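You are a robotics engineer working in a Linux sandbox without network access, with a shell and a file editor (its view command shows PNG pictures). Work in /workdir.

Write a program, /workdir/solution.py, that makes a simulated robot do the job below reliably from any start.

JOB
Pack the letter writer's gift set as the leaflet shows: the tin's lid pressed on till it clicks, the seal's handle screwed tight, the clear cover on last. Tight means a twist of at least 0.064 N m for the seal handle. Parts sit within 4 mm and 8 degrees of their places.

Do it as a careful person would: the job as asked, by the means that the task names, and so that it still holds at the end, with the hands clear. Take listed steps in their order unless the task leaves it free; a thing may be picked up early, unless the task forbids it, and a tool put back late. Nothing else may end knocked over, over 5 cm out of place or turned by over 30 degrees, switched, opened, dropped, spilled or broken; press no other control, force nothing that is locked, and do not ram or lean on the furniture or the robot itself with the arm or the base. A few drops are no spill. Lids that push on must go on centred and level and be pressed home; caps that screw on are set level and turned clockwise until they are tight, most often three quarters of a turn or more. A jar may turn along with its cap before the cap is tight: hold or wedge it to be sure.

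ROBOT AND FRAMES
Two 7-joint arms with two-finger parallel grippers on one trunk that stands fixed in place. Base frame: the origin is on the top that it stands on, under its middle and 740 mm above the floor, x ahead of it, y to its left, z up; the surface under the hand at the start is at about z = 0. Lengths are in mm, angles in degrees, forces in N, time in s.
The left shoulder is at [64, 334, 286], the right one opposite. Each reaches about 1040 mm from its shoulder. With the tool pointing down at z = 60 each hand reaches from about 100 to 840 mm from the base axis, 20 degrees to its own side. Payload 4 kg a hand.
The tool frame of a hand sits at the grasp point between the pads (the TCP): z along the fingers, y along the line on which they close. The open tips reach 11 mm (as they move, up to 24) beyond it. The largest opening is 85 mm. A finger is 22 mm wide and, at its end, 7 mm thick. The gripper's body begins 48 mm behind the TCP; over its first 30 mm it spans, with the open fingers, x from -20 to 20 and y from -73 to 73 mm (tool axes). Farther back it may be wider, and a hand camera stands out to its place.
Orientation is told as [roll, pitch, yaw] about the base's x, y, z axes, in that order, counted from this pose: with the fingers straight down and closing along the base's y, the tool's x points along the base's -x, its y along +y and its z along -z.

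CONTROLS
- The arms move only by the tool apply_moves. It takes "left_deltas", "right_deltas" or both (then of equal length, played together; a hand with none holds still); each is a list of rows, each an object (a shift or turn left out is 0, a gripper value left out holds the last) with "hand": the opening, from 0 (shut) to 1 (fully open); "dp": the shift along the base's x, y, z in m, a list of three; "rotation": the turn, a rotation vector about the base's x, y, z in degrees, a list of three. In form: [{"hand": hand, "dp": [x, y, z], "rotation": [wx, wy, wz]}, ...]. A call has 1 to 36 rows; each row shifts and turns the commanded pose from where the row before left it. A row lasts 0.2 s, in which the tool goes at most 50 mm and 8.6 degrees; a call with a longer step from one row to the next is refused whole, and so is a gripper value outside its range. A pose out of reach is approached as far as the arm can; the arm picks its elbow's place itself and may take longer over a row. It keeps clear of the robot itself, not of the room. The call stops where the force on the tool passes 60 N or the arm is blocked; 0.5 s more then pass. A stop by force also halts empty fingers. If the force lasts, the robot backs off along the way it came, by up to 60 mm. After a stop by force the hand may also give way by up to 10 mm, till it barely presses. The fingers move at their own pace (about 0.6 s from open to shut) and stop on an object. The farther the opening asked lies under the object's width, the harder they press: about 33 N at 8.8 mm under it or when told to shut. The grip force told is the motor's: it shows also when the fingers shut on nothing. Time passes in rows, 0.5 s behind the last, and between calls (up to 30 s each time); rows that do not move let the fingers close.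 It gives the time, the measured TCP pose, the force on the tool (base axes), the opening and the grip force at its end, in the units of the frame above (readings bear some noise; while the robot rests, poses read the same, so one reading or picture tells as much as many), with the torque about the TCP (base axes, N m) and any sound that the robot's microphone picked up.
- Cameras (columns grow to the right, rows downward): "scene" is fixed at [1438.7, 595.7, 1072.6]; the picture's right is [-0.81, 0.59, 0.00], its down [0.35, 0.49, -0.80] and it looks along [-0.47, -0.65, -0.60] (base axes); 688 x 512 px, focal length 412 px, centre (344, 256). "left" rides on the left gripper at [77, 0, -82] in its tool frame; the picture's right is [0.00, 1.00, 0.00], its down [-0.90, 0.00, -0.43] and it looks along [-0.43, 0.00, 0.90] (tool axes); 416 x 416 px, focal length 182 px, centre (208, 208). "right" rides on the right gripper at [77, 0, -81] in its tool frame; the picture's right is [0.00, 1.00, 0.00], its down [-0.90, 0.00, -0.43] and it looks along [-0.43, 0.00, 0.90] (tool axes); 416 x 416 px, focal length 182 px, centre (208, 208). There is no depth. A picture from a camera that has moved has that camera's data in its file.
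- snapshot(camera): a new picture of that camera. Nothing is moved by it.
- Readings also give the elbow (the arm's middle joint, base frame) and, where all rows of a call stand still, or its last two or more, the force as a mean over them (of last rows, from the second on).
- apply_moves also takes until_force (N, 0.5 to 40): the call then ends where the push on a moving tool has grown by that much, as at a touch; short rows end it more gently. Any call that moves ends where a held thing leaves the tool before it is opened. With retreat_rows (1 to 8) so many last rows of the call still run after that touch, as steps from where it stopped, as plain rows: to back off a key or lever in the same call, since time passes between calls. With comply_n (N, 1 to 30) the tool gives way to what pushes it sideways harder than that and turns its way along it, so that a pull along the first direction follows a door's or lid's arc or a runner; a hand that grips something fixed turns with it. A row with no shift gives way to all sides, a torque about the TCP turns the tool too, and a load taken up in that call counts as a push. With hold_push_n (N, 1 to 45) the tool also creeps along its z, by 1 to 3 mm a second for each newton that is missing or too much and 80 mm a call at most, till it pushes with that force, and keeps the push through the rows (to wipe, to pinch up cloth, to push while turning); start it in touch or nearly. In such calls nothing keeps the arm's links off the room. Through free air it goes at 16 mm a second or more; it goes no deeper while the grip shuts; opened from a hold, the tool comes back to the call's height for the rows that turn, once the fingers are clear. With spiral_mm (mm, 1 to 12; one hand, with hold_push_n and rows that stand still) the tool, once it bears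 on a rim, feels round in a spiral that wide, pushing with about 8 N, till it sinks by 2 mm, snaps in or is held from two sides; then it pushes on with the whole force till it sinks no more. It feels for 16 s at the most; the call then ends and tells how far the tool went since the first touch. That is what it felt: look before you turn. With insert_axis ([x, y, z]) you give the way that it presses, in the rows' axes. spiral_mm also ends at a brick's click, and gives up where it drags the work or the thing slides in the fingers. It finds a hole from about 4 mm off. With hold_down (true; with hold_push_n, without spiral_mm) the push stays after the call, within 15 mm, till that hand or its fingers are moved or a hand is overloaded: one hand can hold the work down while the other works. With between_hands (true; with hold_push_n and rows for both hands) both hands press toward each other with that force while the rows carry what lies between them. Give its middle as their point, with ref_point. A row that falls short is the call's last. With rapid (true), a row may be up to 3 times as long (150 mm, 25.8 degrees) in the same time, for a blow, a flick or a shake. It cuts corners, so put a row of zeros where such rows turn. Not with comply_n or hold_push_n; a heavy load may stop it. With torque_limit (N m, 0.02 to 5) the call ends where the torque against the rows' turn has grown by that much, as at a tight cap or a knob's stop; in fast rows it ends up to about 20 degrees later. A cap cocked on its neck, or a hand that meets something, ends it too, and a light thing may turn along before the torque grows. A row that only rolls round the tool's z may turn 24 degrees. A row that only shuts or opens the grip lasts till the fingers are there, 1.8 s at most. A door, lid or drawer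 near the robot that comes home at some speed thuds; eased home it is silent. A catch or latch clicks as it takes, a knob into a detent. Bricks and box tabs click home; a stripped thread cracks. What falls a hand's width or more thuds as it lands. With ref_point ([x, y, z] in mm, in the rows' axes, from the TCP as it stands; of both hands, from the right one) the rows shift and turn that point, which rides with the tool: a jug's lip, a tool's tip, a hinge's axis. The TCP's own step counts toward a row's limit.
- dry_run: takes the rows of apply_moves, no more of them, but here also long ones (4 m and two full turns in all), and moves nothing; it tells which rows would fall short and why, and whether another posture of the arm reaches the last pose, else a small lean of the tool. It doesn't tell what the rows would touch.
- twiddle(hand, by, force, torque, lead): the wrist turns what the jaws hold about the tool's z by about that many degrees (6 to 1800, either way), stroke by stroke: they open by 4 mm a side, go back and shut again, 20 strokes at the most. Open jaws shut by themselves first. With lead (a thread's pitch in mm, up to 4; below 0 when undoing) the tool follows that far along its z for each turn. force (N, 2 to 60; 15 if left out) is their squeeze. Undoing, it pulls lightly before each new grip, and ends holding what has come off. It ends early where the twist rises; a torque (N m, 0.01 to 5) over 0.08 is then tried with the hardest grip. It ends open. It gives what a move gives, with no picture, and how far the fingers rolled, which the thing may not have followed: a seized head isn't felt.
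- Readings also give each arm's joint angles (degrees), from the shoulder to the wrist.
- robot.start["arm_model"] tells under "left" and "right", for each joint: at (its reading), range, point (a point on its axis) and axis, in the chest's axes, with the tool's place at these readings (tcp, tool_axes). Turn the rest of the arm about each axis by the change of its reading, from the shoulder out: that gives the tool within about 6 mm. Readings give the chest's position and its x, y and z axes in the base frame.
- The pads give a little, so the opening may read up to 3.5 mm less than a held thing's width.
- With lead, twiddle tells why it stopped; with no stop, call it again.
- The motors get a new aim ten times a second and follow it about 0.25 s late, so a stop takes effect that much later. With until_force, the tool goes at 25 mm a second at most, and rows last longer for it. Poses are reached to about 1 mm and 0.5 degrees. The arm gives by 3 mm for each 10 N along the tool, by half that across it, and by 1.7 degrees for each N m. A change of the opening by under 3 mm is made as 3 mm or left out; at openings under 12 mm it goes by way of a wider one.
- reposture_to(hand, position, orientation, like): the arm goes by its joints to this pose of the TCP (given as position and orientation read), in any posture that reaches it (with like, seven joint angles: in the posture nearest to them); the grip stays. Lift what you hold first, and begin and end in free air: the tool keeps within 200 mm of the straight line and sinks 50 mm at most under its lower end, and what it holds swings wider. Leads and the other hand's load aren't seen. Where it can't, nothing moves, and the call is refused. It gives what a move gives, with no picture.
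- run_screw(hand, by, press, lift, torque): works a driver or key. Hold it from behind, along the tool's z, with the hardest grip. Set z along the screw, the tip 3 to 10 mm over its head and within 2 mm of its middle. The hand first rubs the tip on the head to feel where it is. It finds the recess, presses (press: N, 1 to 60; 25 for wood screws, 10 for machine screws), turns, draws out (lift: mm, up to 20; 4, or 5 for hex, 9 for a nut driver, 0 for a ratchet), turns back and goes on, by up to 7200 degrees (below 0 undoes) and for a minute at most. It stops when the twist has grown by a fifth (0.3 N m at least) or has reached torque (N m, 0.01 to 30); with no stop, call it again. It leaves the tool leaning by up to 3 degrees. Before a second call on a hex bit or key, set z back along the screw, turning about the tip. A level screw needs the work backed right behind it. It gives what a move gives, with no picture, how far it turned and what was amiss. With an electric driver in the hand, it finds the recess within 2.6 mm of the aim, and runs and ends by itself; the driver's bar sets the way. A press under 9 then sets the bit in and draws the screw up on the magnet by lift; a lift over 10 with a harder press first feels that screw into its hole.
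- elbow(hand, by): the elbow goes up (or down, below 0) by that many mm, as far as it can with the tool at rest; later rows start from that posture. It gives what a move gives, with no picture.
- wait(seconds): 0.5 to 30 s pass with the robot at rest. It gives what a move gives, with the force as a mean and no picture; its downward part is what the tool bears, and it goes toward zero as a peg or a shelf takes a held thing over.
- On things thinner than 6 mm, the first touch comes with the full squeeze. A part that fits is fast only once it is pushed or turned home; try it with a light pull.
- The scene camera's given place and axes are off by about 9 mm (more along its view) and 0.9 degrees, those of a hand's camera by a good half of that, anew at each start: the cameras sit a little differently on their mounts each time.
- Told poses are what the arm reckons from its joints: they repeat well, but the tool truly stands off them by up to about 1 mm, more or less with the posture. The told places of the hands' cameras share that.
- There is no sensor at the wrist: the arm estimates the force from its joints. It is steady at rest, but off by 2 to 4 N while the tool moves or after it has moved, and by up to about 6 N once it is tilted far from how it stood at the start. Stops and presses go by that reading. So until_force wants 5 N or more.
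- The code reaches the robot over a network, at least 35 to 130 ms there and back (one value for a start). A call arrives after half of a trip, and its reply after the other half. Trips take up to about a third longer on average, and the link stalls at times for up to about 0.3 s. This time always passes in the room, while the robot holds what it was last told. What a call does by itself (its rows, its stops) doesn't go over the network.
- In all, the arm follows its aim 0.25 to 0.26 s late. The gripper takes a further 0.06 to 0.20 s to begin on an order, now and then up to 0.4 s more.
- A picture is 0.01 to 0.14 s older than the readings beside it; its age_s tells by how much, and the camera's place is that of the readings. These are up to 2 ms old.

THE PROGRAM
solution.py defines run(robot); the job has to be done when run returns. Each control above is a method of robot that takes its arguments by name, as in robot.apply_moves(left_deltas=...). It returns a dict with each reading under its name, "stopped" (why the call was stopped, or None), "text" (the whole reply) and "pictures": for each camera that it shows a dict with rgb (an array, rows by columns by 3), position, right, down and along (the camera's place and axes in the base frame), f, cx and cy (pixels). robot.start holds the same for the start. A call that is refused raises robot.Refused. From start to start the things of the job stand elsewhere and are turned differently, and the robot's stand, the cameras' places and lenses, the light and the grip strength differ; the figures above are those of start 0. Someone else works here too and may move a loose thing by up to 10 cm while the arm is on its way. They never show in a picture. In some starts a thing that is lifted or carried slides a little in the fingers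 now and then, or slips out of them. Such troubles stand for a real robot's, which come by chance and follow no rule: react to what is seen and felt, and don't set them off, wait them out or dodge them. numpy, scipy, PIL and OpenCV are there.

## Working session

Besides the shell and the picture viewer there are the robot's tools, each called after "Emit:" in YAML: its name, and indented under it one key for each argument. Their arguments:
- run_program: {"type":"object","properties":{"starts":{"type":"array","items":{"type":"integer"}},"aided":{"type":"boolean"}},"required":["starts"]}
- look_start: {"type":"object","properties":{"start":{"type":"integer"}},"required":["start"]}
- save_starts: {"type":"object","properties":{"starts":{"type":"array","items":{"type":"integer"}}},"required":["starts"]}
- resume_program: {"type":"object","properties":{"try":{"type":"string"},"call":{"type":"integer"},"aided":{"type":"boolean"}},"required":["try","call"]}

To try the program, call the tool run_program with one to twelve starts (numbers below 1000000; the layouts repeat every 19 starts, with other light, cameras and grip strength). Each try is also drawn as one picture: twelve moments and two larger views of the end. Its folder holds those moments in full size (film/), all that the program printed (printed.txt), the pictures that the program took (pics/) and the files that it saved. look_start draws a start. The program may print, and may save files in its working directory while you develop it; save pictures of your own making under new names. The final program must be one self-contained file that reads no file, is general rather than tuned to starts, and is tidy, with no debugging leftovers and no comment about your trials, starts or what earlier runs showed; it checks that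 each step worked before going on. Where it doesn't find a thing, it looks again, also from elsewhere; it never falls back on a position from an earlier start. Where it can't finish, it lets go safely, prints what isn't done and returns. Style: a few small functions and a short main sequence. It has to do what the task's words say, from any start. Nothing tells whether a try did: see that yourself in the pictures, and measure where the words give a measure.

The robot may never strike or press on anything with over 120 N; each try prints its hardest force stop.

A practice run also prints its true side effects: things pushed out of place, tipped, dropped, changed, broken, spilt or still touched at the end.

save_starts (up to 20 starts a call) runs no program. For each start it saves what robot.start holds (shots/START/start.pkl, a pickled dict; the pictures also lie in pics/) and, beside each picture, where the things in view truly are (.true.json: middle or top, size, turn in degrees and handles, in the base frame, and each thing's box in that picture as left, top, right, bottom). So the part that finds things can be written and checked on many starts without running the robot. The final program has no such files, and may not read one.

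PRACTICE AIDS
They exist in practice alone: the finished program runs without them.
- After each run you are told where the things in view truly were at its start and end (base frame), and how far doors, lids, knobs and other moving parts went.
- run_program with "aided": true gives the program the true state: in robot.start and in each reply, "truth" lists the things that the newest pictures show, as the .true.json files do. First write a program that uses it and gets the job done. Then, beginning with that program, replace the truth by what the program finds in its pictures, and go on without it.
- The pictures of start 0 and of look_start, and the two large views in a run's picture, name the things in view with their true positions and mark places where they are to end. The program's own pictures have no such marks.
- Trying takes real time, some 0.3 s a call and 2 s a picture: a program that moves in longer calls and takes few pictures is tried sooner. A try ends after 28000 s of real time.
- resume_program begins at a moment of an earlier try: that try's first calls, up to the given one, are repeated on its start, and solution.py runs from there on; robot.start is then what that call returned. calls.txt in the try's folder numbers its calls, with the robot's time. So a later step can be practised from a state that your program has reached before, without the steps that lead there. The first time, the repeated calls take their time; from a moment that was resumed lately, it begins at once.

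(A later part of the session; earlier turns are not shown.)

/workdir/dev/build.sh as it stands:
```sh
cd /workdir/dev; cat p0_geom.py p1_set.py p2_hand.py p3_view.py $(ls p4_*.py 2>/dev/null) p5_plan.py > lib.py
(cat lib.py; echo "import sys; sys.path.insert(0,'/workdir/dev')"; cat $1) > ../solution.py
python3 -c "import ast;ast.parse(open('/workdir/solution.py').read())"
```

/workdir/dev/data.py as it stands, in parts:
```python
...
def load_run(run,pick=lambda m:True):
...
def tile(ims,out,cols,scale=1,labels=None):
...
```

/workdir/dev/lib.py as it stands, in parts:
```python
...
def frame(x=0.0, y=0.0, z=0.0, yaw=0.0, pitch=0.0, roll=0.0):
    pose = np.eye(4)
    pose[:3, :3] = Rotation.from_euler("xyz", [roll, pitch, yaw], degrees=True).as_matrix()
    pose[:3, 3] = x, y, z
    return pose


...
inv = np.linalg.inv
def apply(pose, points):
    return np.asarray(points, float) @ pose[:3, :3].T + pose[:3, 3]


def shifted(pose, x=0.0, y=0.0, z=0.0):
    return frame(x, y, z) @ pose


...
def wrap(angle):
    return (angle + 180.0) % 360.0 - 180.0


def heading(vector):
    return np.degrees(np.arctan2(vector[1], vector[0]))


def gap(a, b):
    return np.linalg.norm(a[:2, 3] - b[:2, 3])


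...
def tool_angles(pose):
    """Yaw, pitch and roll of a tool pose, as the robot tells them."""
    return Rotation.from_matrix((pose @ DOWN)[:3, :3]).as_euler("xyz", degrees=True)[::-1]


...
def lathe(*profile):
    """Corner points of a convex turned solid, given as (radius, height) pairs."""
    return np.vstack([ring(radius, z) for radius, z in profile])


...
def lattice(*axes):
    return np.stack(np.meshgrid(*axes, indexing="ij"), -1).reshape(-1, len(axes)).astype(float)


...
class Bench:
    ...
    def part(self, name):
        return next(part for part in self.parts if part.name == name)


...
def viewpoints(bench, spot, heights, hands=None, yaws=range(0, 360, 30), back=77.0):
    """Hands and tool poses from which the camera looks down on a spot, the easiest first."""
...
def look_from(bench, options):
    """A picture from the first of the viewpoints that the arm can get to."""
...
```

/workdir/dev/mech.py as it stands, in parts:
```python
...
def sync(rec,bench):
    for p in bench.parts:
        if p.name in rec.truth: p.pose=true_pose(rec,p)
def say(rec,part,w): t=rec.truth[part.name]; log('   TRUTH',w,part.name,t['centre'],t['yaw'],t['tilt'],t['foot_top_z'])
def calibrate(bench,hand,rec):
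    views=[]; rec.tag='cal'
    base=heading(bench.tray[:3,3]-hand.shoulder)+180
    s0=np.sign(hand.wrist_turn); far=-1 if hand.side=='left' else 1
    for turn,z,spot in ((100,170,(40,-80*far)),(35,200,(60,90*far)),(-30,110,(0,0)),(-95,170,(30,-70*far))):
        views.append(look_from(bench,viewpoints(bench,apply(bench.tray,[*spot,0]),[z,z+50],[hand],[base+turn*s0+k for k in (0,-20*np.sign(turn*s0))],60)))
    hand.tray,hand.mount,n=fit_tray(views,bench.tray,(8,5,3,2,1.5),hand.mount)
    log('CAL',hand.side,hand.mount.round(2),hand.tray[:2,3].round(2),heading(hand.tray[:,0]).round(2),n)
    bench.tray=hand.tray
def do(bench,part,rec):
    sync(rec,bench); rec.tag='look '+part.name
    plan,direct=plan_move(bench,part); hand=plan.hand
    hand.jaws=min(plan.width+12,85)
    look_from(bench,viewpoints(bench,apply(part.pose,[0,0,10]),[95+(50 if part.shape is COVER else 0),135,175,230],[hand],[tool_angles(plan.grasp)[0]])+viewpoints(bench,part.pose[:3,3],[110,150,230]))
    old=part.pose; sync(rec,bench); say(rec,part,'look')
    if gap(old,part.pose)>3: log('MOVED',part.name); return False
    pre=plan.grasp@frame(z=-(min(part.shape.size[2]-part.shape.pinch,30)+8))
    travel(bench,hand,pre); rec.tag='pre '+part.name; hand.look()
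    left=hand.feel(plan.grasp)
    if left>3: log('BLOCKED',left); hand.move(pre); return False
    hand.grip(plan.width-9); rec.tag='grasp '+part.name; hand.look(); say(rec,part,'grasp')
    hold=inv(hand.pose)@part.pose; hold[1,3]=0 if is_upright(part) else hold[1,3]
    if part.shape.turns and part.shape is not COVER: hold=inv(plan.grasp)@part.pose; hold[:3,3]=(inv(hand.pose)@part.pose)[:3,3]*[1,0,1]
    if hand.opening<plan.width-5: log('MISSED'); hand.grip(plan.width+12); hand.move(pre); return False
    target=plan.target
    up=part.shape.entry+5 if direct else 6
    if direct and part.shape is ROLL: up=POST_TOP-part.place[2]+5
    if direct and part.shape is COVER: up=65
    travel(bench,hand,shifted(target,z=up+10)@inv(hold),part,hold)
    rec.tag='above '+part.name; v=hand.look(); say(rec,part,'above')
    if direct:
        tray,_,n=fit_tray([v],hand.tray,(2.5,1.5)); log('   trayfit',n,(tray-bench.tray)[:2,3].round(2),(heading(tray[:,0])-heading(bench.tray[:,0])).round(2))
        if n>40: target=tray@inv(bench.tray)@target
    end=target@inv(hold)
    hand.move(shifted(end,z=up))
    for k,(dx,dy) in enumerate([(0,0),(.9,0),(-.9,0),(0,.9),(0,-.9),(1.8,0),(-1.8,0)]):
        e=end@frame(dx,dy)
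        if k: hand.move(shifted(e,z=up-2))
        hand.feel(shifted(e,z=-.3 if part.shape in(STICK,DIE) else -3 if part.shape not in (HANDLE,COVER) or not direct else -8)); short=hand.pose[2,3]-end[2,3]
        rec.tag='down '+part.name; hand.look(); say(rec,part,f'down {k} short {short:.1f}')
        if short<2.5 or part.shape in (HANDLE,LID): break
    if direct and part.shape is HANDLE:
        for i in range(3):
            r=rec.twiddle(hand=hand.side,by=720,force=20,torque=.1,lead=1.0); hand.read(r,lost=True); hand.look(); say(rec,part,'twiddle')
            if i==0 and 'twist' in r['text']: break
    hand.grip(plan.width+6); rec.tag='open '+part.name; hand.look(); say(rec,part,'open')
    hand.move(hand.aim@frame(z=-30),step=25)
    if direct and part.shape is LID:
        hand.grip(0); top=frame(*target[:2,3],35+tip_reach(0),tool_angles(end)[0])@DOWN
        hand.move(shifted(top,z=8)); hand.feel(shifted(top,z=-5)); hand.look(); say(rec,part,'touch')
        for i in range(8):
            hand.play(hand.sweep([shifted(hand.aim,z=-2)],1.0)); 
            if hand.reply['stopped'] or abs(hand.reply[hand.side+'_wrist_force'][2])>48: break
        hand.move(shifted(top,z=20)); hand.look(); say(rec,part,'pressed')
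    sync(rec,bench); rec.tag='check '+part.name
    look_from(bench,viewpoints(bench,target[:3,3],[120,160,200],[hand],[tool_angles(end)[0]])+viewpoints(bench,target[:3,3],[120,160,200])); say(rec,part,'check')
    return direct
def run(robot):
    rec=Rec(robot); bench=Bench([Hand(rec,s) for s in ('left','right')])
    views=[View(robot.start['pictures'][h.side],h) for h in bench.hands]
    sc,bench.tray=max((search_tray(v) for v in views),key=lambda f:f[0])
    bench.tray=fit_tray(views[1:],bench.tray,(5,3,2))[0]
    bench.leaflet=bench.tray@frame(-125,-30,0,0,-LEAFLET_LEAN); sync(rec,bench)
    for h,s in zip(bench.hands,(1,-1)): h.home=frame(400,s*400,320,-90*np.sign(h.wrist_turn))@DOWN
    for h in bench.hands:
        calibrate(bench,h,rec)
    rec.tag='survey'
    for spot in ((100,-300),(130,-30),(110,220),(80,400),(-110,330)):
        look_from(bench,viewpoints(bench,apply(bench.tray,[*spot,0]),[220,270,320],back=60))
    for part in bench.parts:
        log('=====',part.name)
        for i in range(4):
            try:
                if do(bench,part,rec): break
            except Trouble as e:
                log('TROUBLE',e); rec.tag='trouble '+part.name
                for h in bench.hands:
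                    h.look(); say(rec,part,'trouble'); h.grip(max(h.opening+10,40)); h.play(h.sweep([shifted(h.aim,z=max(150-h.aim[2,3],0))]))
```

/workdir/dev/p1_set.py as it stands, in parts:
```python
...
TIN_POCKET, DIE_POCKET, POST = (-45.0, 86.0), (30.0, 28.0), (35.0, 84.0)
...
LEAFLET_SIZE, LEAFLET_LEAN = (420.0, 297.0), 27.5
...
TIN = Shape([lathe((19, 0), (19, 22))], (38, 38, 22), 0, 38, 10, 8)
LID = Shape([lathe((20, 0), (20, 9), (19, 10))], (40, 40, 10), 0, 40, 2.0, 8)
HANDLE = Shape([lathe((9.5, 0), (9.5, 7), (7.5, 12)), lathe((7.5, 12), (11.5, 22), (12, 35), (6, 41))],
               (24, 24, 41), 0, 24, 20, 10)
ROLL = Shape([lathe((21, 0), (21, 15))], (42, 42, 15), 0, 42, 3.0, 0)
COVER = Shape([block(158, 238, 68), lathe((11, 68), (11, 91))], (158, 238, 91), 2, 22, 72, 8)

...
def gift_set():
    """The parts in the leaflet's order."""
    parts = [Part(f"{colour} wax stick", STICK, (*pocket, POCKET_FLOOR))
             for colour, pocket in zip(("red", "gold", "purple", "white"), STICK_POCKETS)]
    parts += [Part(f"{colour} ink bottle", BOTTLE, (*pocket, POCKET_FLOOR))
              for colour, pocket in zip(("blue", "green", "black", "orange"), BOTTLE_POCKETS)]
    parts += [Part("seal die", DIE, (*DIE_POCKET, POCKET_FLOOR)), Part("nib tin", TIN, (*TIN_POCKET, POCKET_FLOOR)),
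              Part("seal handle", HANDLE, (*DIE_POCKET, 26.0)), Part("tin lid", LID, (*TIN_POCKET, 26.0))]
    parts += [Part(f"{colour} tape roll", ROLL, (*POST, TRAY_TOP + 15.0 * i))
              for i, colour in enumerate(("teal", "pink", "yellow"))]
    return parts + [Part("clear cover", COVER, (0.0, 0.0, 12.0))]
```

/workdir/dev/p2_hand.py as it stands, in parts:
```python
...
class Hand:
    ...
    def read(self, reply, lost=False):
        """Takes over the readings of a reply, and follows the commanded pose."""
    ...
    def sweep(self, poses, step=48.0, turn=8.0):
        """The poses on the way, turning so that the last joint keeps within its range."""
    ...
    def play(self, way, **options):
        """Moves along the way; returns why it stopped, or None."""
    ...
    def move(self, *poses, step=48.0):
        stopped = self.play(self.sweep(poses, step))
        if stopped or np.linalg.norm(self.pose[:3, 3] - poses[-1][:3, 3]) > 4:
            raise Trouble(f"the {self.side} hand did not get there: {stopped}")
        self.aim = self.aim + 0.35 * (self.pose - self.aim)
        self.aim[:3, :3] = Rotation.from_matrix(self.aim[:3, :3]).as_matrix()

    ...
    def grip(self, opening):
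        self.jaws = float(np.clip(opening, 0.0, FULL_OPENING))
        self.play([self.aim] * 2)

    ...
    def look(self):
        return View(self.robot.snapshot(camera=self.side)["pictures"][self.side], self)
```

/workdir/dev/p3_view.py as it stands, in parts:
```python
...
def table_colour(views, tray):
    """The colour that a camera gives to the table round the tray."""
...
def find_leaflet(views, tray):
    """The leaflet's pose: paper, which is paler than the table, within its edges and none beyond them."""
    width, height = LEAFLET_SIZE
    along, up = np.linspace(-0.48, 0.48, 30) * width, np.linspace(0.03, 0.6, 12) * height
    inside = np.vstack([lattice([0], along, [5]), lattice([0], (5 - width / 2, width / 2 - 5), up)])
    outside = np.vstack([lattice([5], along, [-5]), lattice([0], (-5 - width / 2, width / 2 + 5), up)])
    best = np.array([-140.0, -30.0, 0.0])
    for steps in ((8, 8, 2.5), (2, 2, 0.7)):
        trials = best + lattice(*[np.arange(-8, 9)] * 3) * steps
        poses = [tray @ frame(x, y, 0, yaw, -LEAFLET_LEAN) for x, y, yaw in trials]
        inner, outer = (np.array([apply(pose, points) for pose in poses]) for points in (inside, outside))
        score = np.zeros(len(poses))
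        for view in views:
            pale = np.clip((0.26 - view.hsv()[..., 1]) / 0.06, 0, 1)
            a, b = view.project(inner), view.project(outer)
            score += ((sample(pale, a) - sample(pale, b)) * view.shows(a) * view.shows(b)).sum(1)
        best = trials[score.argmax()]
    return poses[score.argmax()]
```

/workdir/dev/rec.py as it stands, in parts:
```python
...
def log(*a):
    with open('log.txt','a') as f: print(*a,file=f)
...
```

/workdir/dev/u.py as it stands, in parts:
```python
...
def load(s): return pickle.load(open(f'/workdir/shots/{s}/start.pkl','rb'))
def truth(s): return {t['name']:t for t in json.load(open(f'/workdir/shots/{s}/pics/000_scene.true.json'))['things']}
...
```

View /workdir/pics/a.png

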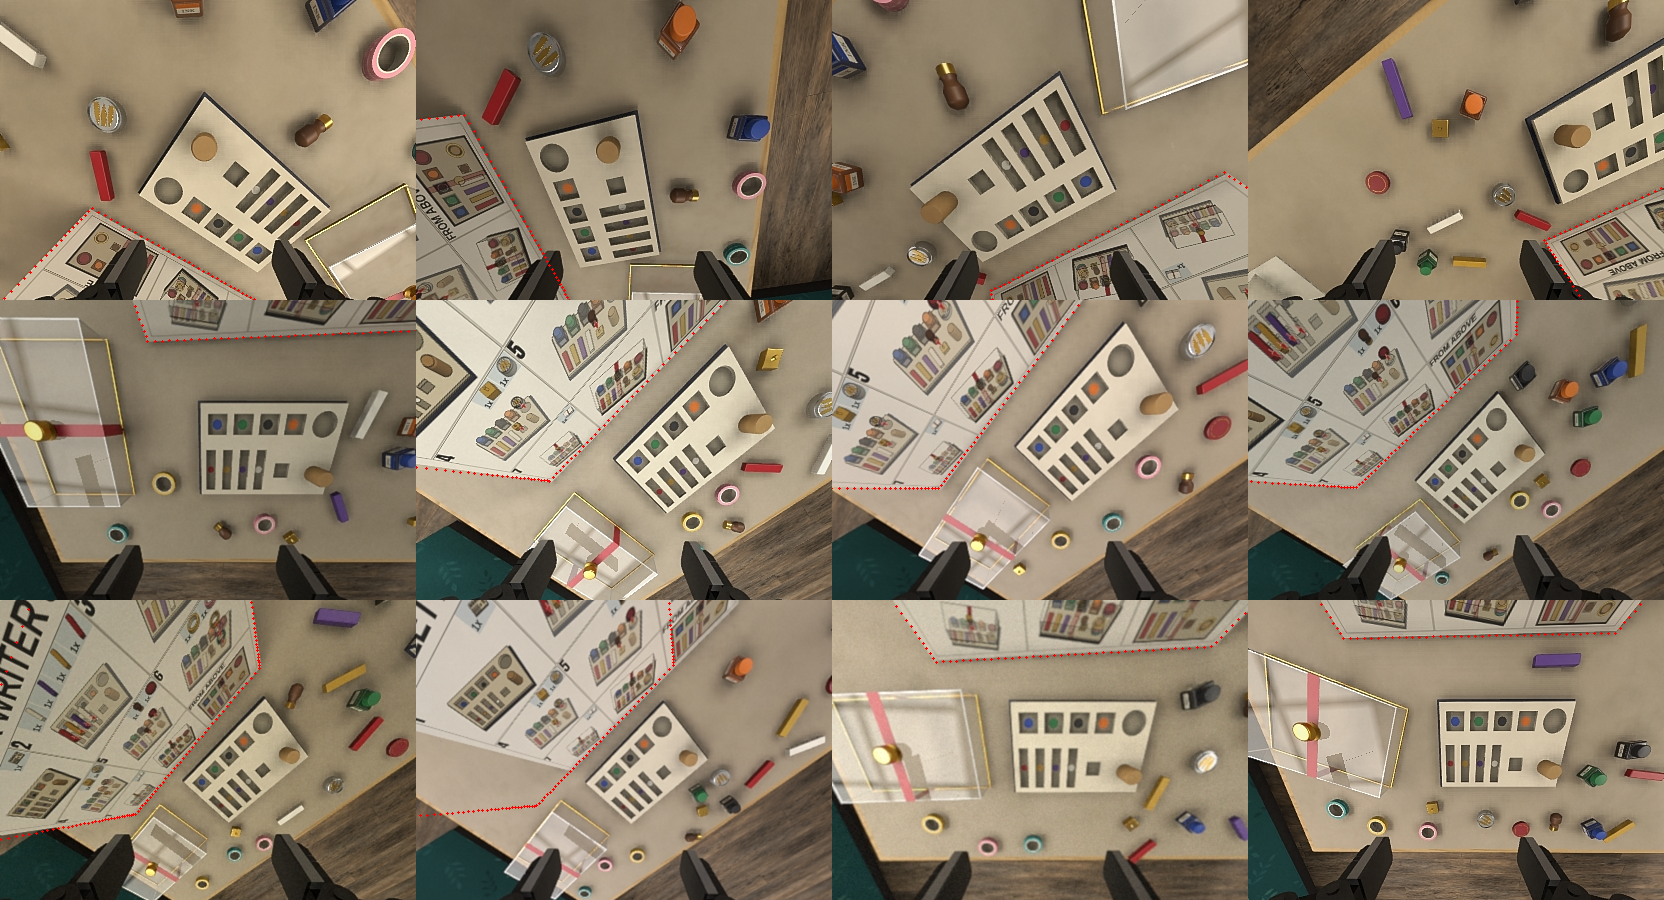

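```bash
cd /workdir/dev; python3 - <<'E'
s=open('p3_view.py').read()
s=s.replace('''best = np.array([-140.0, -30.0, 0.0])
    for steps in ((8, 8, 2.5), (2, 2, 0.7)):
        trials = best + lattice(*[np.arange(-8, 9)] * 3) * steps''','''best = np.array([-140.0, 0.0, 0.0])
    for steps in ((8, 8, 2.5), (2, 1, 0.7)):
        trials = best + lattice(np.arange(-8, 9), np.arange(-18, 19), np.arange(-6, 7)) * steps''')
open('p3_view.py','w').write(s)
s=open('p1_set.py').read()
s=s.replace("lathe((11, 68), (11, 91))], (158, 238, 91), 2, 22, 72, 8)","lathe((13, 68), (13, 91))], (158, 238, 91), 2, 26, 72, 8)")
s=s.replace("(*DIE_POCKET, 26.0)","(*DIE_POCKET, 31.0)").replace("(*TIN_POCKET, 26.0)","(*TIN_POCKET, 29.0)").replace("(0.0, 0.0, 12.0)","(0.0, 0.0, 8.0)")
s=s.replace("(40, 40, 10), 0, 40, 2.0, 8)","(40, 40, 10), 0, 40, 2.0, 5)").replace("(24, 24, 41), 0, 24, 20, 10)","(24, 24, 41), 0, 24, 20, 5)")
open('p1_set.py','w').write(s)
s=open('mech.py').read()
s=s.replace("def say(rec,part,w): t=rec.truth[part.name]; log('   TRUTH',w,part.name,t['centre'],t['yaw'],t['tilt'],t['foot_top_z'])",
"""def say(rec,part,w,hand=None):
    t=rec.truth[part.name]; log('   TRUTH',w,part.name,t['centre'],t['yaw'],t['tilt'],t['foot_top_z'],'' if hand is None else f"INHAND {apply(inv(hand.pose),t['centre']).round(1)} yaw {wrap(t['yaw']-tool_angles(hand.pose)[0]):.0f} tilt {t['tilt']}")""")
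s=s.replace("say(rec,part,'grasp')","say(rec,part,'grasp',hand)").replace("say(rec,part,'above')","say(rec,part,'above',hand)").replace("short {short:.1f}')","short {short:.1f}',hand)")
s=s.replace("    hand.tray,hand.mount,n=","    bench.views+=views\n    hand.tray,hand.mount,n=").replace("    bench.tray=hand.tray\n","    bench.tray=hand.tray; hand.table_colour=table_colour(views,hand.tray)\n")
s=s.replace("    bench.leaflet=bench.tray@frame(-125,-30,0,0,-LEAFLET_LEAN); sync","    views[1].hand.table_colour=table_colour(views[1:],bench.tray); bench.leaflet=find_leaflet(views[1:],bench.tray); sync")
s=s.replace("    rec.tag='survey'\n","    bench.leaflet=find_leaflet(bench.views,bench.tray); L=inv(bench.tray)@bench.leaflet; log('LEAF',L[:2,3].round(),heading(L[:,0]).round(1))\n    rec.tag='survey'\n")
s=s.replace("rec.tag='pre '+part.name; hand.look()","rec.tag='pre '+part.name; hand.look(); sync(rec,bench)\n    if gap(old,part.pose)>3: log('MOVED late',part.name); say(rec,part,'pre'); return False")
a=s.index("        for i in range(8):\n            hand.play(hand.sweep([shifted(hand.aim,z=-2)]"); b=s.index("        hand.move(shifted(top,z=20))")
s=s[:a]+"""        for F in (15,25,35,45):
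            hand.play([hand.aim]*11,hold_push_n=F)
            if 'heard' in hand.reply['text']: break
        hand.play(hand.sweep([shifted(hand.aim,z=25)])); hand.read(hand.reply,lost=True)
"""+s[b:]
s=s.replace("if i==0 and 'twist' in r['text']: break","if 'twist' in r['text']: break").replace("by=720,force=20","by=1440,force=20")
s=s.replace("    hand.grip(plan.width+6); rec.tag","    hand.grip(max(plan.width+6,hand.opening)); rec.tag")
s=s.replace("""                for h in bench.hands:
                    h.look(); say(rec,part,'trouble'); h.grip(max(h.opening+10,40)); h.play(h.sweep([shifted(h.aim,z=max(150-h.aim[2,3],0))]))""","""                for h in bench.hands:
                    if gap(h.pose,h.home)>10: h.look(); say(rec,part,'trouble'); h.grip(max(h.opening+10,40)); h.play(h.sweep([shifted(h.aim,z=max(150-h.aim[2,3],0))])); h.look(); say(rec,part,'trouble2')""")
s=s.replace("        look_from(bench,viewpoints(bench,apply(bench.tray,[*spot,0]),[220,270,320],back=60))\n","        try: look_from(bench,viewpoints(bench,apply(bench.tray,[*spot,0]),[220,270,320],back=60))\n        except Trouble as e: log('TROUBLE survey',spot,e)\n    sync(rec,bench)\n")
s=s.replace("        log('=====',part.name)\n","        log('=====',part.name)\n        if part.pose is None: log('TROUBLE never seen'); continue\n")
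s=s.replace("            except Trouble as e:\n                log('TROUBLE',e)","            except (Trouble,rec.Refused) as e:\n                log('TROUBLE',e)")
open('mech.py','w').write(s)
E
sh build.sh mech.py
```

```text
(no output)
```

Emit:
run_program:
  starts: [4,9,15]
  aided: true

```text
start 4: the program ran to its end; ended at 473 s after 422 calls; force stops 0; side effects: none; picture: runs/009_start4/film.png
truly, at the start (base frame, mm): small blue ink bottle middle [271.0, 164.0, 23.0], turned -110.0 degrees; small green ink bottle middle [92.0, 9.0, 23.0], turned 102.0 degrees; small black ink bottle middle [262.0, -73.0, 23.0], turned 37.0 degrees; small orange ink bottle middle [62.0, 89.0, 23.0], turned -128.0 degrees; red wax stick middle [366.0, 71.0, 8.0], turned -151.0 degrees; gold wax stick middle [421.0, 195.0, 8.0], turned 177.0 degrees; purple wax stick middle [173.0, 54.0, 8.0], turned -99.0 degrees; white wax stick middle [333.0, 134.0, 8.0], turned 145.0 degrees; teal tape roll middle [631.0, -60.0, 8.0], turned -162.0 degrees; pink tape roll middle [507.0, -13.0, 8.0], turned 133.0 degrees; yellow tape roll middle [677.0, -174.0, 8.0], turned 25.0 degrees; nib tin middle [323.0, 12.0, 11.0], turned 135.0 degrees; seal die middle [767.0, -275.0, 12.0], turned 130.0 degrees; clear cover middle [631.0, -336.0, 46.0], turned 140.0 degrees; tin lid middle [440.0, 95.0, 5.0], turned -22.0 degrees; seal handle middle [540.0, 70.0, 12.0], turned -173.0 degrees
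truly, at the end (base frame, mm): small blue ink bottle middle [469.0, -218.0, 35.0], turned -136.0 degrees; small green ink bottle middle [439.0, -188.0, 35.0], turned 45.0 degrees; small black ink bottle middle [409.0, -159.0, 35.0], turned 45.0 degrees; small orange ink bottle middle [380.0, -129.0, 35.0], turned 134.0 degrees; red wax stick middle [529.0, -173.0, 20.0], turned 134.0 degrees; gold wax stick middle [508.0, -152.0, 20.0], turned 135.0 degrees; purple wax stick middle [487.0, -132.0, 20.0], turned -45.0 degrees; white wax stick middle [467.0, -111.0, 20.0], turned 135.0 degrees; teal tape roll middle [405.0, -39.0, 28.0], turned -165.0 degrees; pink tape roll middle [406.0, -40.0, 43.0], turned 173.0 degrees; yellow tape roll middle [405.0, -41.0, 58.0], turned 15.0 degrees; nib tin middle [347.0, -95.0, 23.0], turned 105.0 degrees; seal die middle [441.0, -84.0, 24.0], turned 132.0 degrees; clear cover middle [439.0, -124.0, 54.0], turned 135.0 degrees; tin lid middle [347.0, -95.0, 33.0], turned -45.0 degrees; seal handle middle [441.0, -84.0, 49.0], turned -168.0 degrees

start 9: the program ran to its end; ended at 492 s after 416 calls; force stops 0; side effects: none; picture: runs/009_start9/film.png
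truly, at the start (base frame, mm): small blue ink bottle middle [220.0, 163.0, 23.0], turned 64.0 degrees; small green ink bottle middle [306.0, 87.0, 23.0], turned -18.0 degrees; small black ink bottle middle [152.0, 80.0, 23.0], turned 16.0 degrees; small orange ink bottle middle [67.0, -84.0, 23.0], turned 149.0 degrees; red wax stick middle [367.0, 123.0, 8.0], turned 60.0 degrees; gold wax stick middle [271.0, 46.0, 8.0], turned -153.0 degrees; purple wax stick middle [187.0, 7.0, 8.0], turned 175.0 degrees; white wax stick middle [556.0, 0.0, 8.0], turned -137.0 degrees; teal tape roll middle [684.0, -133.0, 8.0], turned -139.0 degrees; pink tape roll middle [645.0, -55.0, 8.0], turned -117.0 degrees; yellow tape roll middle [796.0, -226.0, 8.0], turned 168.0 degrees; nib tin middle [478.0, 86.0, 11.0], turned -101.0 degrees; seal die middle [607.0, -134.0, 12.0], turned 172.0 degrees; clear cover middle [670.0, -347.0, 46.0], turned 139.0 degrees; tin lid middle [395.0, 205.0, 5.0], turned 9.0 degrees; seal handle middle [299.0, -43.0, 12.0], turned -13.0 degrees
truly, at the end (base frame, mm): small blue ink bottle middle [470.0, -219.0, 35.0], turned 45.0 degrees; small green ink bottle middle [441.0, -189.0, 35.0], turned -45.0 degrees; small black ink bottle middle [412.0, -159.0, 35.0], turned -45.0 degrees; small orange ink bottle middle [382.0, -130.0, 35.0], turned 135.0 degrees; red wax stick middle [531.0, -173.0, 20.0], turned 135.0 degrees; gold wax stick middle [510.0, -152.0, 20.0], turned 135.0 degrees; purple wax stick middle [489.0, -131.0, 20.0], turned 135.0 degrees; white wax stick middle [469.0, -111.0, 20.0], turned -45.0 degrees; teal tape roll middle [406.0, -40.0, 28.0], turned -135.0 degrees; pink tape roll middle [406.0, -40.0, 43.0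], turned -105.0 degrees; yellow tape roll middle [406.0, -40.0, 58.0], turned -136.0 degrees; nib tin middle [348.0, -97.0, 23.0], turned -109.0 degrees; seal die middle [442.0, -84.0, 24.0], turned 132.0 degrees; clear cover middle [441.0, -124.0, 54.0], turned 135.0 degrees; tin lid middle [348.0, -97.0, 33.0], turned -19.0 degrees; seal handle middle [442.0, -84.0, 49.0], turned 43.0 degrees

start 15: the program ran to its end; ended at 553 s after 498 calls; force stops 0; side effects: none; picture: runs/009_start15/film.png
truly, at the start (base frame, mm): small blue ink bottle middle [596.0, 223.0, 23.0], turned 32.0 degrees; small green ink bottle middle [473.0, 182.0, 23.0], turned 53.0 degrees; small black ink bottle middle [423.0, 239.0, 23.0], turned 7.0 degrees; small orange ink bottle middle [176.0, 307.0, 23.0], turned 171.0 degrees; red wax stick middle [473.0, 296.0, 8.0], turned -6.0 degrees; gold wax stick middle [609.0, 291.0, 8.0], turned -135.0 degrees; purple wax stick middle [287.0, 74.0, 8.0], turned -179.0 degrees; white wax stick middle [436.0, 400.0, 8.0], turned 51.0 degrees; teal tape roll middle [552.0, -353.0, 8.0], turned -79.0 degrees; pink tape roll middle [610.0, -153.0, 8.0], turned -15.0 degrees; yellow tape roll middle [595.0, -271.0, 8.0], turned 29.0 degrees; nib tin middle [575.0, -20.0, 11.0], turned -33.0 degrees; seal die middle [548.0, -139.0, 12.0], turned 98.0 degrees; clear cover middle [389.0, -311.0, 46.0], turned -110.0 degrees; tin lid middle [606.0, 66.0, 5.0], turned 58.0 degrees; seal handle middle [581.0, 138.0, 12.0], turned 5.0 degrees
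truly, at the end (base frame, mm): small blue ink bottle middle [375.0, -88.0, 35.0], turned 0.0 degrees; small green ink bottle middle [375.0, -47.0, 35.0], turned 0.0 degrees; small black ink bottle middle [374.0, -4.0, 35.0], turned 1.0 degrees; small orange ink bottle middle [176.0, 307.0, 23.0], turned 171.0 degrees; red wax stick middle [450.0, -98.0, 20.0], turned -90.0 degrees; gold wax stick middle [449.0, -69.0, 20.0], turned -90.0 degrees; purple wax stick middle [287.0, 74.0, 8.0], turned -179.0 degrees; white wax stick middle [449.0, -12.0, 20.0], turned 90.0 degrees; teal tape roll middle [452.0, 84.0, 28.0], turned -59.0 degrees; pink tape roll middle [453.0, 84.0, 43.0], turned 0.0 degrees; yellow tape roll middle [453.0, 84.0, 58.0], turned 39.0 degrees; nib tin middle [374.0, 84.0, 23.0], turned -33.0 degrees; seal die middle [448.0, 28.0, 24.0], turned 179.0 degrees; clear cover middle [418.0, -1.0, 54.0], turned -90.0 degrees; tin lid middle [374.0, 84.0, 33.0], turned 14.0 degrees; seal handle middle [448.0, 28.0, 49.0], turned 88.0 degrees
```

```bash
cd /workdir; for r in runs/009_start*; do echo "#### $r"; grep -E "CAL|LEAF|TROUBLE|MOVED|BLOCKED|MISSED|REFUSED|TRUTH trouble|down [1-9]" $r/log.txt | cut -c1-200 | uniq; grep -E "twidd |hold_push" $r/log.txt | sed -E 's/q=\[[^]]*\]//; s/o=\[[^]]*\]//' | cut -c1-260;  python3 - $r <<'E'
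import sys,re
g={}
for l in open(sys.argv[1]+'/log.txt'):
    m=re.search(r'TRUTH (grasp|above) (.*?) \[.*INHAND \[(.*?)\] yaw (\S+) tilt (\S+)',l)
    if m:
        v=[float(x) for x in m[3].split()]+[float(m[4]),float(m[5])]
        if m[1]=='grasp': g=v
        else:
            d=[round(a-b,1) for a,b in zip(v,g)]
            if max(map(abs,d[:3]))>1.3 or abs(d[3])>1 or abs(d[4])>1: print('  slide',m[2],d)
E
done
```

```text
#### runs/009_start15
CAL left [ 2.87 -1.02 -1.69 -0.07  0.    0.15] [420.23   0.85] -0.1 1221
CAL right [ 1.98  4.27 -5.23  0.32 -0.51 -0.16] [4.1895e+02 1.0000e-02] 0.15 1551
LEAF [-168.  -51.] 0.7
   TRUTH down 1 short -0.0 red wax stick [451.0, -96.0, 20.0] -90.0 1 [12.0, 28.0] INHAND [ 0.3  0.4 25.9] yaw 90 tilt 1
TROUBLE no grip found for the purple wax stick
   TRUTH trouble purple wax stick [287.0, 74.0, 8.0] -179.0 0 [0.0, 15.0] 
   TRUTH trouble2 purple wax stick [287.0, 74.0, 8.0] -179.0 0 [0.0, 15.0] 
TROUBLE no grip found for the purple wax stick
   TRUTH trouble purple wax stick [287.0, 74.0, 8.0] -179.0 0 [0.0, 15.0] 
   TRUTH trouble2 purple wax stick [287.0, 74.0, 8.0] -179.0 0 [0.0, 15.0] 
TROUBLE no grip found for the purple wax stick
   TRUTH trouble purple wax stick [287.0, 74.0, 8.0] -179.0 0 [0.0, 15.0] 
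   TRUTH trouble2 purple wax stick [287.0, 74.0, 8.0] -179.0 0 [0.0, 15.0] 
TROUBLE no grip found for the purple wax stick
   TRUTH trouble purple wax stick [287.0, 74.0, 8.0] -179.0 0 [0.0, 15.0] 
   TRUTH trouble2 purple wax stick [287.0, 74.0, 8.0] -179.0 0 [0.0, 15.0] 
TROUBLE the left hand did not get there: stopped in row 5 (left hand): the held thing left the tool; the commanded pose is now the measured one
   TRUTH trouble black ink bottle [468.0, 251.0, 15.0] 4.0 90 [0.0, 30.0] 
   TRUTH trouble2 black ink bottle [468.0, 251.0, 15.0] -176.0 90 [0.0, 30.0] 
   TRUTH down 1 short 4.0 black ink bottle [376.0, -2.0, 35.0] 0.0 0 [12.0, 58.0] INHAND [-0.7  0.2 22.2] yaw -90 tilt 0
   TRUTH down 2 short 4.1 black ink bottle [377.0, 0.0, 35.0] 0.0 0 [12.0, 58.0] INHAND [-1.  -0.1 22.3] yaw -90 tilt 0
   TRUTH down 3 short 3.9 black ink bottle [376.0, -1.0, 35.0] 0.0 0 [12.0, 58.0] INHAND [-0.6 -0.2 22.1] yaw -90 tilt 0
   TRUTH down 4 short 3.8 black ink bottle [377.0, -1.0, 35.0] 0.0 0 [12.0, 58.0] INHAND [-0.6  0.3 22. ] yaw -90 tilt 0
   TRUTH down 5 short 10.3 black ink bottle [376.0, -3.0, 41.0] 0.0 0 [18.0, 64.0] INHAND [-0.3  0.4 22.5] yaw -90 tilt 0
   TRUTH down 6 short 4.1 black ink bottle [376.0, 1.0, 35.0] 0.0 0 [12.0, 58.0] INHAND [-1.2  0.4 22.3] yaw -90 tilt 0
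TROUBLE the right hand did not get there: None
   TRUTH trouble orange ink bottle [176.0, 307.0, 23.0] 171.0 0 [0.0, 46.0] 
   TRUTH trouble2 orange ink bottle [176.0, 307.0, 23.0] 171.0 0 [0.0, 46.0] 
TROUBLE no grip found for the orange ink bottle
   TRUTH trouble orange ink bottle [176.0, 307.0, 23.0] 171.0 0 [0.0, 46.0] 
   TRUTH trouble2 orange ink bottle [176.0, 307.0, 23.0] 171.0 0 [0.0, 46.0] 
TROUBLE no grip found for the orange ink bottle
   TRUTH trouble orange ink bottle [176.0, 307.0, 23.0] 171.0 0 [0.0, 46.0] 
   TRUTH trouble2 orange ink bottle [176.0, 307.0, 23.0] 171.0 0 [0.0, 46.0] 
TROUBLE no grip found for the orange ink bottle
   TRUTH trouble orange ink bottle [176.0, 307.0, 23.0] 171.0 0 [0.0, 46.0] 
   TRUTH trouble2 orange ink bottle [176.0, 307.0, 23.0] 171.0 0 [0.0, 46.0] 
   TRUTH down 1 short 9.8 pink tape roll [454.0, 85.0, 53.0] 0.0 8 [41.0, 64.0] INHAND [-0.1  0.  17.6] yaw 120 tilt 8
   TRUTH down 2 short -0.2 pink tape roll [454.0, 84.0, 43.0] -1.0 1 [35.0, 50.0] INHAND [-0.1  0.1 17.6] yaw 119 tilt 1
   TRUTH down 1 short 2.7 clear cover [419.0, 0.0, 54.0] -89.0 0 [8.0, 99.0] INHAND [ 1.1  0.1 53.1] yaw 61 tilt 0
   TRUTH down 2 short 2.5 clear cover [418.0, -1.0, 54.0] -89.0 0 [8.0, 99.0] INHAND [ 0.2  0.6 52.9] yaw 61 tilt 0
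#282 [394|768] twidd left n=0 {'by': 1440, 'force': 20, 'torque': 0.1, 'lead': 1.0} p=[451.2, 30.7, 72.7]  F=[0.5, -1.0, 0.3] op=35.2 g=0.1  fingers rolled: 930.0 | strokes: 6
#284 [419|824] twidd left n=0 {'by': 1440, 'force': 20, 'torque': 0.1, 'lead': 1.0} p=[451.4, 31.0, 71.5]  F=[-1.2, 0.1, 1.8] op=35.2 g=0.1  fingers rolled: 144.0 | strokes: 3 | stopped: the twist at the wrist rose to the torque asked for
#310 [447|891] apply left n=10 {'hold_push_n': 15} p=[377.7, 87.3, 62.6]  F=[-1.7, 1.3, 15.1] op=0.0 g=21.8  
#311 [449|898] apply left n=10 {'hold_push_n': 25} p=[377.8, 86.7, 61.4]  F=[-3.6, 2.2, 24.6] op=0.0 g=21.7  heard: snap
  slide red wax stick [-1.2, -1.0, 1.4, 0.0, 0.0]
  slide white wax stick [-1.0, 0.3, 2.9, 0.0, 0.0]
  slide black ink bottle [0.2, 0.2, -0.5, -335.0, -90.0]
  slide black ink bottle [-0.1, -0.4, 4.4, 0.0, 0.0]
  slide seal handle [-0.8, -0.9, 0.1, 0.0, -84.0]
  slide yellow tape roll [0.4, 0.0, -0.3, 8.0, 0.0]
  slide clear cover [0.5, -0.5, 3.4, 1.0, 0.0]
#### runs/009_start4
CAL left [ 0.47 -4.18 -0.97 -0.6   0.09 -0.12] [ 438.51 -126.76] 45.02 1557
CAL right [ 2.98  0.61  3.31 -0.59 -0.53  0.3 ] [ 438.28 -126.32] 45.06 1478
LEAF [-136.  -81.] 1.4
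MOVED late red wax stick
   TRUTH down 1 short 6.0 gold wax stick [510.0, -152.0, 26.0] 135.0 2 [17.0, 35.0] INHAND [ 1.  -0.2 26.3] yaw -90 tilt 2
   TRUTH down 2 short 0.8 gold wax stick [508.0, -154.0, 21.0] 135.0 2 [12.0, 29.0] INHAND [ 0.9  0.2 26.1] yaw -90 tilt 2
   TRUTH down 1 short 7.4 white wax stick [469.0, -112.0, 27.0] 135.0 1 [19.0, 35.0] INHAND [ 0.8  0.1 26.9] yaw -90 tilt 1
   TRUTH down 2 short 0.2 white wax stick [467.0, -114.0, 20.0] 135.0 1 [12.0, 28.0] INHAND [ 0.7  0.6 26.7] yaw -90 tilt 1
#248 [344|669] twidd left n=0 {'by': 1440, 'force': 20, 'torque': 0.1, 'lead': 1.0} p=[440.3, -84.9, 71.8]  F=[-1.0, 0.9, -0.3] op=35.6 g=0.1  fingers rolled: 920.0 | strokes: 6
#250 [370|732] twidd left n=0 {'by': 1440, 'force': 20, 'torque': 0.1, 'lead': 1.0} p=[439.5, -84.1, 72.4]  F=[-1.9, -0.3, -0.1] op=35.6 g=0.1  fingers rolled: 150.0 | strokes: 3 | stopped: the twist at the wrist rose to the torque asked for
#276 [395|799] apply left n=10 {'hold_push_n': 15} p=[347.3, -96.7, 61.5]  F=[-3.1, 3.9, 15.9] op=0.0 g=15.1  heard: snap
  slide red wax stick [-0.4, 0.3, 2.4, 0.0, 1.0]
  slide seal handle [0.2, -0.4, 0.2, -9.0, -84.0]
#### runs/009_start9
CAL left [-0.69  1.76  1.58  0.11  0.42  0.67] [ 438.63 -126.87] 44.99 1568
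CAL right [ 3.15  5.65  5.91 -0.24 -0.    0.11] [ 438.91 -127.08] 44.94 1524
LEAF [-114.  -62.] 2.5
   TRUTH down 1 short 6.6 blue ink bottle [471.0, -220.0, 42.0] 45.0 0 [19.0, 65.0] INHAND [ 1.  -0.6 17.7] yaw -180 tilt 0
   TRUTH down 2 short 0.0 blue ink bottle [470.0, -220.0, 35.0] 45.0 0 [12.0, 58.0] INHAND [ 0.8 -0.2 18.1] yaw -180 tilt 0
TROUBLE the right hand did not get there: None
   TRUTH trouble yellow tape roll [796.0, -226.0, 8.0] 168.0 0 [0.0, 15.0] 
   TRUTH trouble2 yellow tape roll [796.0, -226.0, 8.0] 168.0 0 [0.0, 15.0] 
#239 [348|652] twidd left n=0 {'by': 1440, 'force': 20, 'torque': 0.1, 'lead': 1.0} p=[441.0, -84.3, 72.1]  F=[1.3, 0.4, -1.5] op=35.2 g=0.0  fingers rolled: 920.0 | strokes: 6
#241 [374|711] twidd left n=0 {'by': 1440, 'force': 20, 'torque': 0.1, 'lead': 1.0} p=[440.3, -84.1, 71.9]  F=[1.8, -0.6, 0.2] op=35.2 g=0.2  fingers rolled: 151.0 | strokes: 3 | stopped: the twist at the wrist rose to the torque asked for
#267 [400|779] apply left n=10 {'hold_push_n': 15} p=[346.6, -98.8, 61.3]  F=[-2.5, 6.0, 14.9] op=0.0 g=20.8  heard: snap
  slide black ink bottle [-0.1, 0.5, 0.1, -360.0, 0.0]
  slide seal handle [-0.1, 0.7, 0.3, 10.0, -84.0]
```

```bash
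cd /workdir; grep -B7 "did not get there: None" runs/009_start15/log.txt runs/009_start9/log.txt -h | cut -c1-420; grep -A16 "== orange" runs/009_start15/log.txt | tail -3 | cut -c1-300; grep -A9 "== red" runs/009_start4/log.txt | cut -c1-200;  grep -B9 -A3 "held thing left" runs/009_start15/log.txt | head -8| cut -c1-250; grep -A8 "== purple" runs/009_start15/log.txt | cut -c1-300
```

```text
#198 [226|393] apply left n=8  p=[399.4, 400.5, 320.2] o=[-0.1, 0.3, 89.8] F=[0.5, -0.1, 1.8] op=36.1 g=0.1 q=[-22, 6, -11, 98, 1, 76, 101] 
   dry right every row is in reach 0.3
   dry right every row is in reach 0.3
#199 [232|402] apply right n=22  p=[176.0, 230.5, 110.6] o=[0.4, 0.0, -90.0] F=[0.3, 0.8, 1.1] op=41.6 g=0.2 q=[77, 46, -2, 75, 2, 60, 10] 
#200 snap 82 right look orange ink bottle
   TRUTH look orange ink bottle [176.0, 307.0, 23.0] 171.0 0 [0.0, 46.0] 
#201 [235|407] apply right n=26  p=[457.6, 249.9, 106.2] o=[0.0, -3.9, -116.7] F=[0.3, 0.6, 1.1] op=41.6 g=0.2 q=[56, 79, 2, 1, -1, 103, 8] 
TROUBLE the right hand did not get there: None
--
===== yellow tape roll
   dry right every row is in reach 0.8
   dry right every row is in reach 0.3
#308 [452|907] apply right n=8  p=[722.2, -250.3, 133.9] o=[-0.2, -0.2, -161.9] F=[-0.9, -0.4, 1.0] op=54.0 g=0.1 q=[-160, -65, -126, 41, -48, 89, 31] 
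#309 snap 124 right look yellow tape roll
   TRUTH look yellow tape roll [796.0, -226.0, 8.0] 168.0 0 [0.0, 15.0] 
#310 [454|910] apply right n=3  p=[787.7, -227.9, 50.6] o=[-0.1, 15.3, -161.8] F=[-0.2, -1.9, 2.3] op=54.0 g=0.3 q=[-158, -69, -130, 53, -57, 63, 39] 
TROUBLE the right hand did not get there: None
   TRUTH trouble2 orange ink bottle [176.0, 307.0, 23.0] 171.0 0 [0.0, 46.0] 
   dry right right hand would fall short: row 1, 2, 3, 4, 5, 6 (row 1: the arm would meet the other arm; short by 128.0 mm and 33.0 degrees; another posture of the arm reaches the last pose) 1.6
   dry right right hand would fall short: row 1, 2, 3, 4, 5 (row 1: the arm would meet the other arm; short by 128.0 mm and 33.0 degrees; another posture of the arm reaches the last pose) 1.5
===== red wax stick
   dry right every row is in reach 0.2
   dry right every row is in reach 0.4
#29 [42|73] apply right n=7  p=[402.4, 4.5, 95.8] o=[0.1, 0.0, -61.1] F=[0.3, -0.2, -1.5] op=26.8 g=0.0 q=[26, 41, -29, 96, 25, 50, 54] 
#30 snap 13 right look red wax stick
   TRUTH look red wax stick [366.0, 71.0, 8.0] -151.0 0 [0.0, 15.0] 
#31 [45|77] apply right n=5  p=[366.5, 70.7, 48.5] o=[0.1, 0.0, -61.1] F=[-0.3, -0.8, -1.7] op=26.8 g=0.1 q=[37, 47, -26, 93, 27, 46, 44] 
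#32 snap 14 right pre red wax stick
MOVED late red wax stick
   TRUTH pre red wax stick [337.0, 59.0, 8.0] -146.0 0 [0.0, 15.0] 
#134 [157|263] apply left n=7  p=[413.3, 315.9, 94.6] o=[0.1, 0.3, 97.1] F=[-1.0, 0.8, 1.9] op=42.0 g=0.0 q=[-22, 30, -32, 120, 25, 37, 56] 
#135 snap 57 left look black ink bottle
   TRUTH look black ink bottle [423.0, 239.0, 23.0] 7.0 0 [0.0, 46.0] 
#136 [159|266] apply left n=3  p=[423.0, 238.5, 77.6] o=[0.1, -0.1, 97.0] F=[-0.7, 1.0, 2.6] op=42.0 g=0.1 q=[-7, 33, -29, 117, 27, 36, 43] 
#137 snap 58 left pre black ink bottle
#138 [161|270] apply left n=10 {'until_force': 7.0} p=[423.2, 239.0, 40.6] o=[0.1, -0.1, 97.0] F=[-0.1, 1.1, 3.5] op=42.0 g=0.0 q=[-4, 38, -25, 119, 31, 30, 39] 
#139 [163|272] apply left n=1  p=[423.3, 239.0, 40.9] o=[0.1, -0.1, 97.0] F=[0.0, 1.2, 3.9] op=29.9 g=25.0 q=[-4, 37, -25, 119, 31, 30, 39] 
#140 snap 59 left grasp black ink bottle
===== purple wax stick
TROUBLE no grip found for the purple wax stick
#67 snap 28 left trouble purple wax stick
   TRUTH trouble purple wax stick [287.0, 74.0, 8.0] -179.0 0 [0.0, 15.0] 
#68 [88|143] apply left n=1  p=[373.0, -66.3, 119.8] o=[0.1, 0.0, 179.8] F=[0.4, -0.4, 2.1] op=40.0 g=0.0 q=[44, 38, -11, 90, 9, 53, -58] 
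#69 [89|144] apply left n=1  p=[373.5, -66.3, 151.0] o=[0.2, 0.0, 179.8] F=[-1.2, 0.0, 1.6] op=40.0 g=0.0 q=[44, 36, -12, 88, 8, 57, -58] 
#70 snap 29 left trouble purple wax stick
   TRUTH trouble2 purple wax stick [287.0, 74.0, 8.0] -179.0 0 [0.0, 15.0] 
TROUBLE no grip found for the purple wax stick
```

View /workdir/runs/009_start15/film.png

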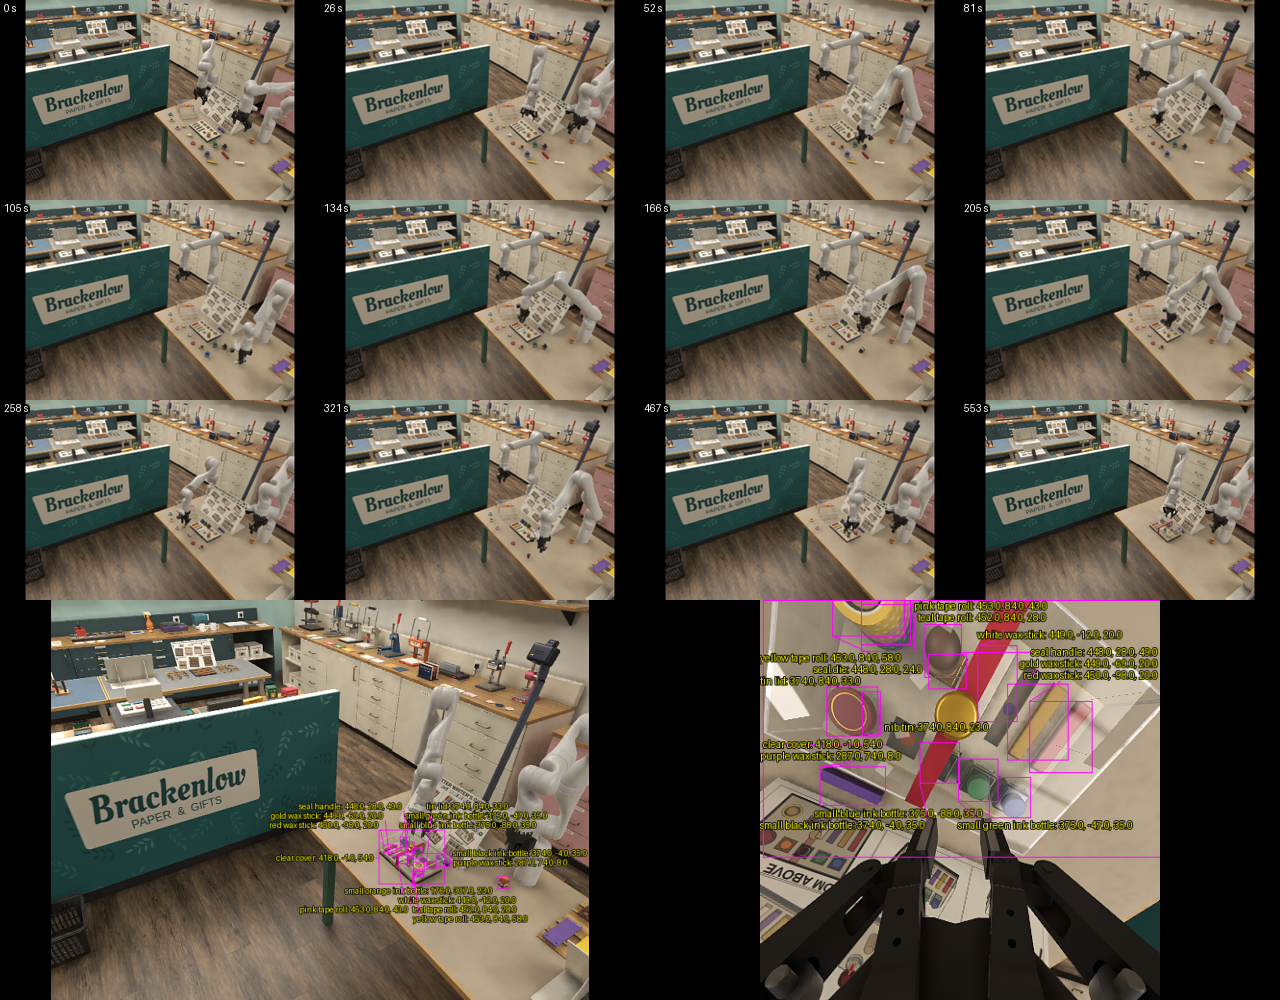

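```bash
cd /workdir/dev; python3 - <<'E'
from data import *
ims=[]
for run in ('009_start9','009_start4','009_start15'):
    V=load_run(run,lambda m:m['tag']=='survey' or (m['tag'] in('look orange ink bottle',)))
    print([ (v.k,v.tool[:3,3].round()) for v in V])
    ims+=[v.rgb[:300] for v in V[2:6]]
tile(ims,'a.png',4,1.1)
for s in range(19):
    T=pickle.load(open('trays.pkl','rb'))[s]; T=frame(T[0],T[1],0,T[2]) if np.size(T)<9 else T
    P={k:apply(inv(T),t['centre'] if 'centre' in t else t['middle']) for k,t in u.truth(s).items()}
    k=max(P,key=lambda k:P[k][1]); print(s,k,P[k][:2].round(),end='; ')
E
```

```text
[(8, array([ 661., -268.,  220.])), (9, array([ 522., -108.,  220.])), (10, array([363.,  45., 220.])), (11, array([212., 152., 220.])), (12, array([128., -30., 220.])), (64, array([ 53., -75.,  95.]))]
[(8, array([ 661., -267.,  221.])), (9, array([ 521., -108.,  219.])), (10, array([359.,  47., 219.])), (11, array([212., 153., 220.])), (12, array([127., -31., 221.])), (68, array([51., 76., 95.]))]
[(8, array([ 468., -270.,  220.])), (9, array([520., -81., 220.])), (10, array([476., 250., 220.])), (11, array([446., 370., 220.])), (12, array([308., 390., 220.])), (82, array([176., 230., 111.]))]
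0 small green ink bottle [ 92. 382.]; 1 red wax stick [ 73. 445.]; 2 small black ink bottle [-88. 346.]; 3 small orange ink bottle [ -2. 488.]; 4 small orange ink bottle [-248.  349.]; 5 small blue ink bottle [133. 489.]; 6 gold wax stick [  3. 397.]; 7 purple wax stick [-47. 420.]; 8 purple wax stick [ 92. 459.]; 9 small blue ink bottle [-79. 352.]; 10 small black ink bottle [103. 408.]; 11 tin lid [-118.  389.]; 12 purple wax stick [ 76. 419.]; 13 tin lid [ 70. 457.]; 14 nib tin [ 95. 481.]; 15 white wax stick [120. 380.]; 16 gold wax stick [-178.  426.]; 17 white wax stick [ 23. 421.]; 18 gold wax stick [192. 438.]; 
```

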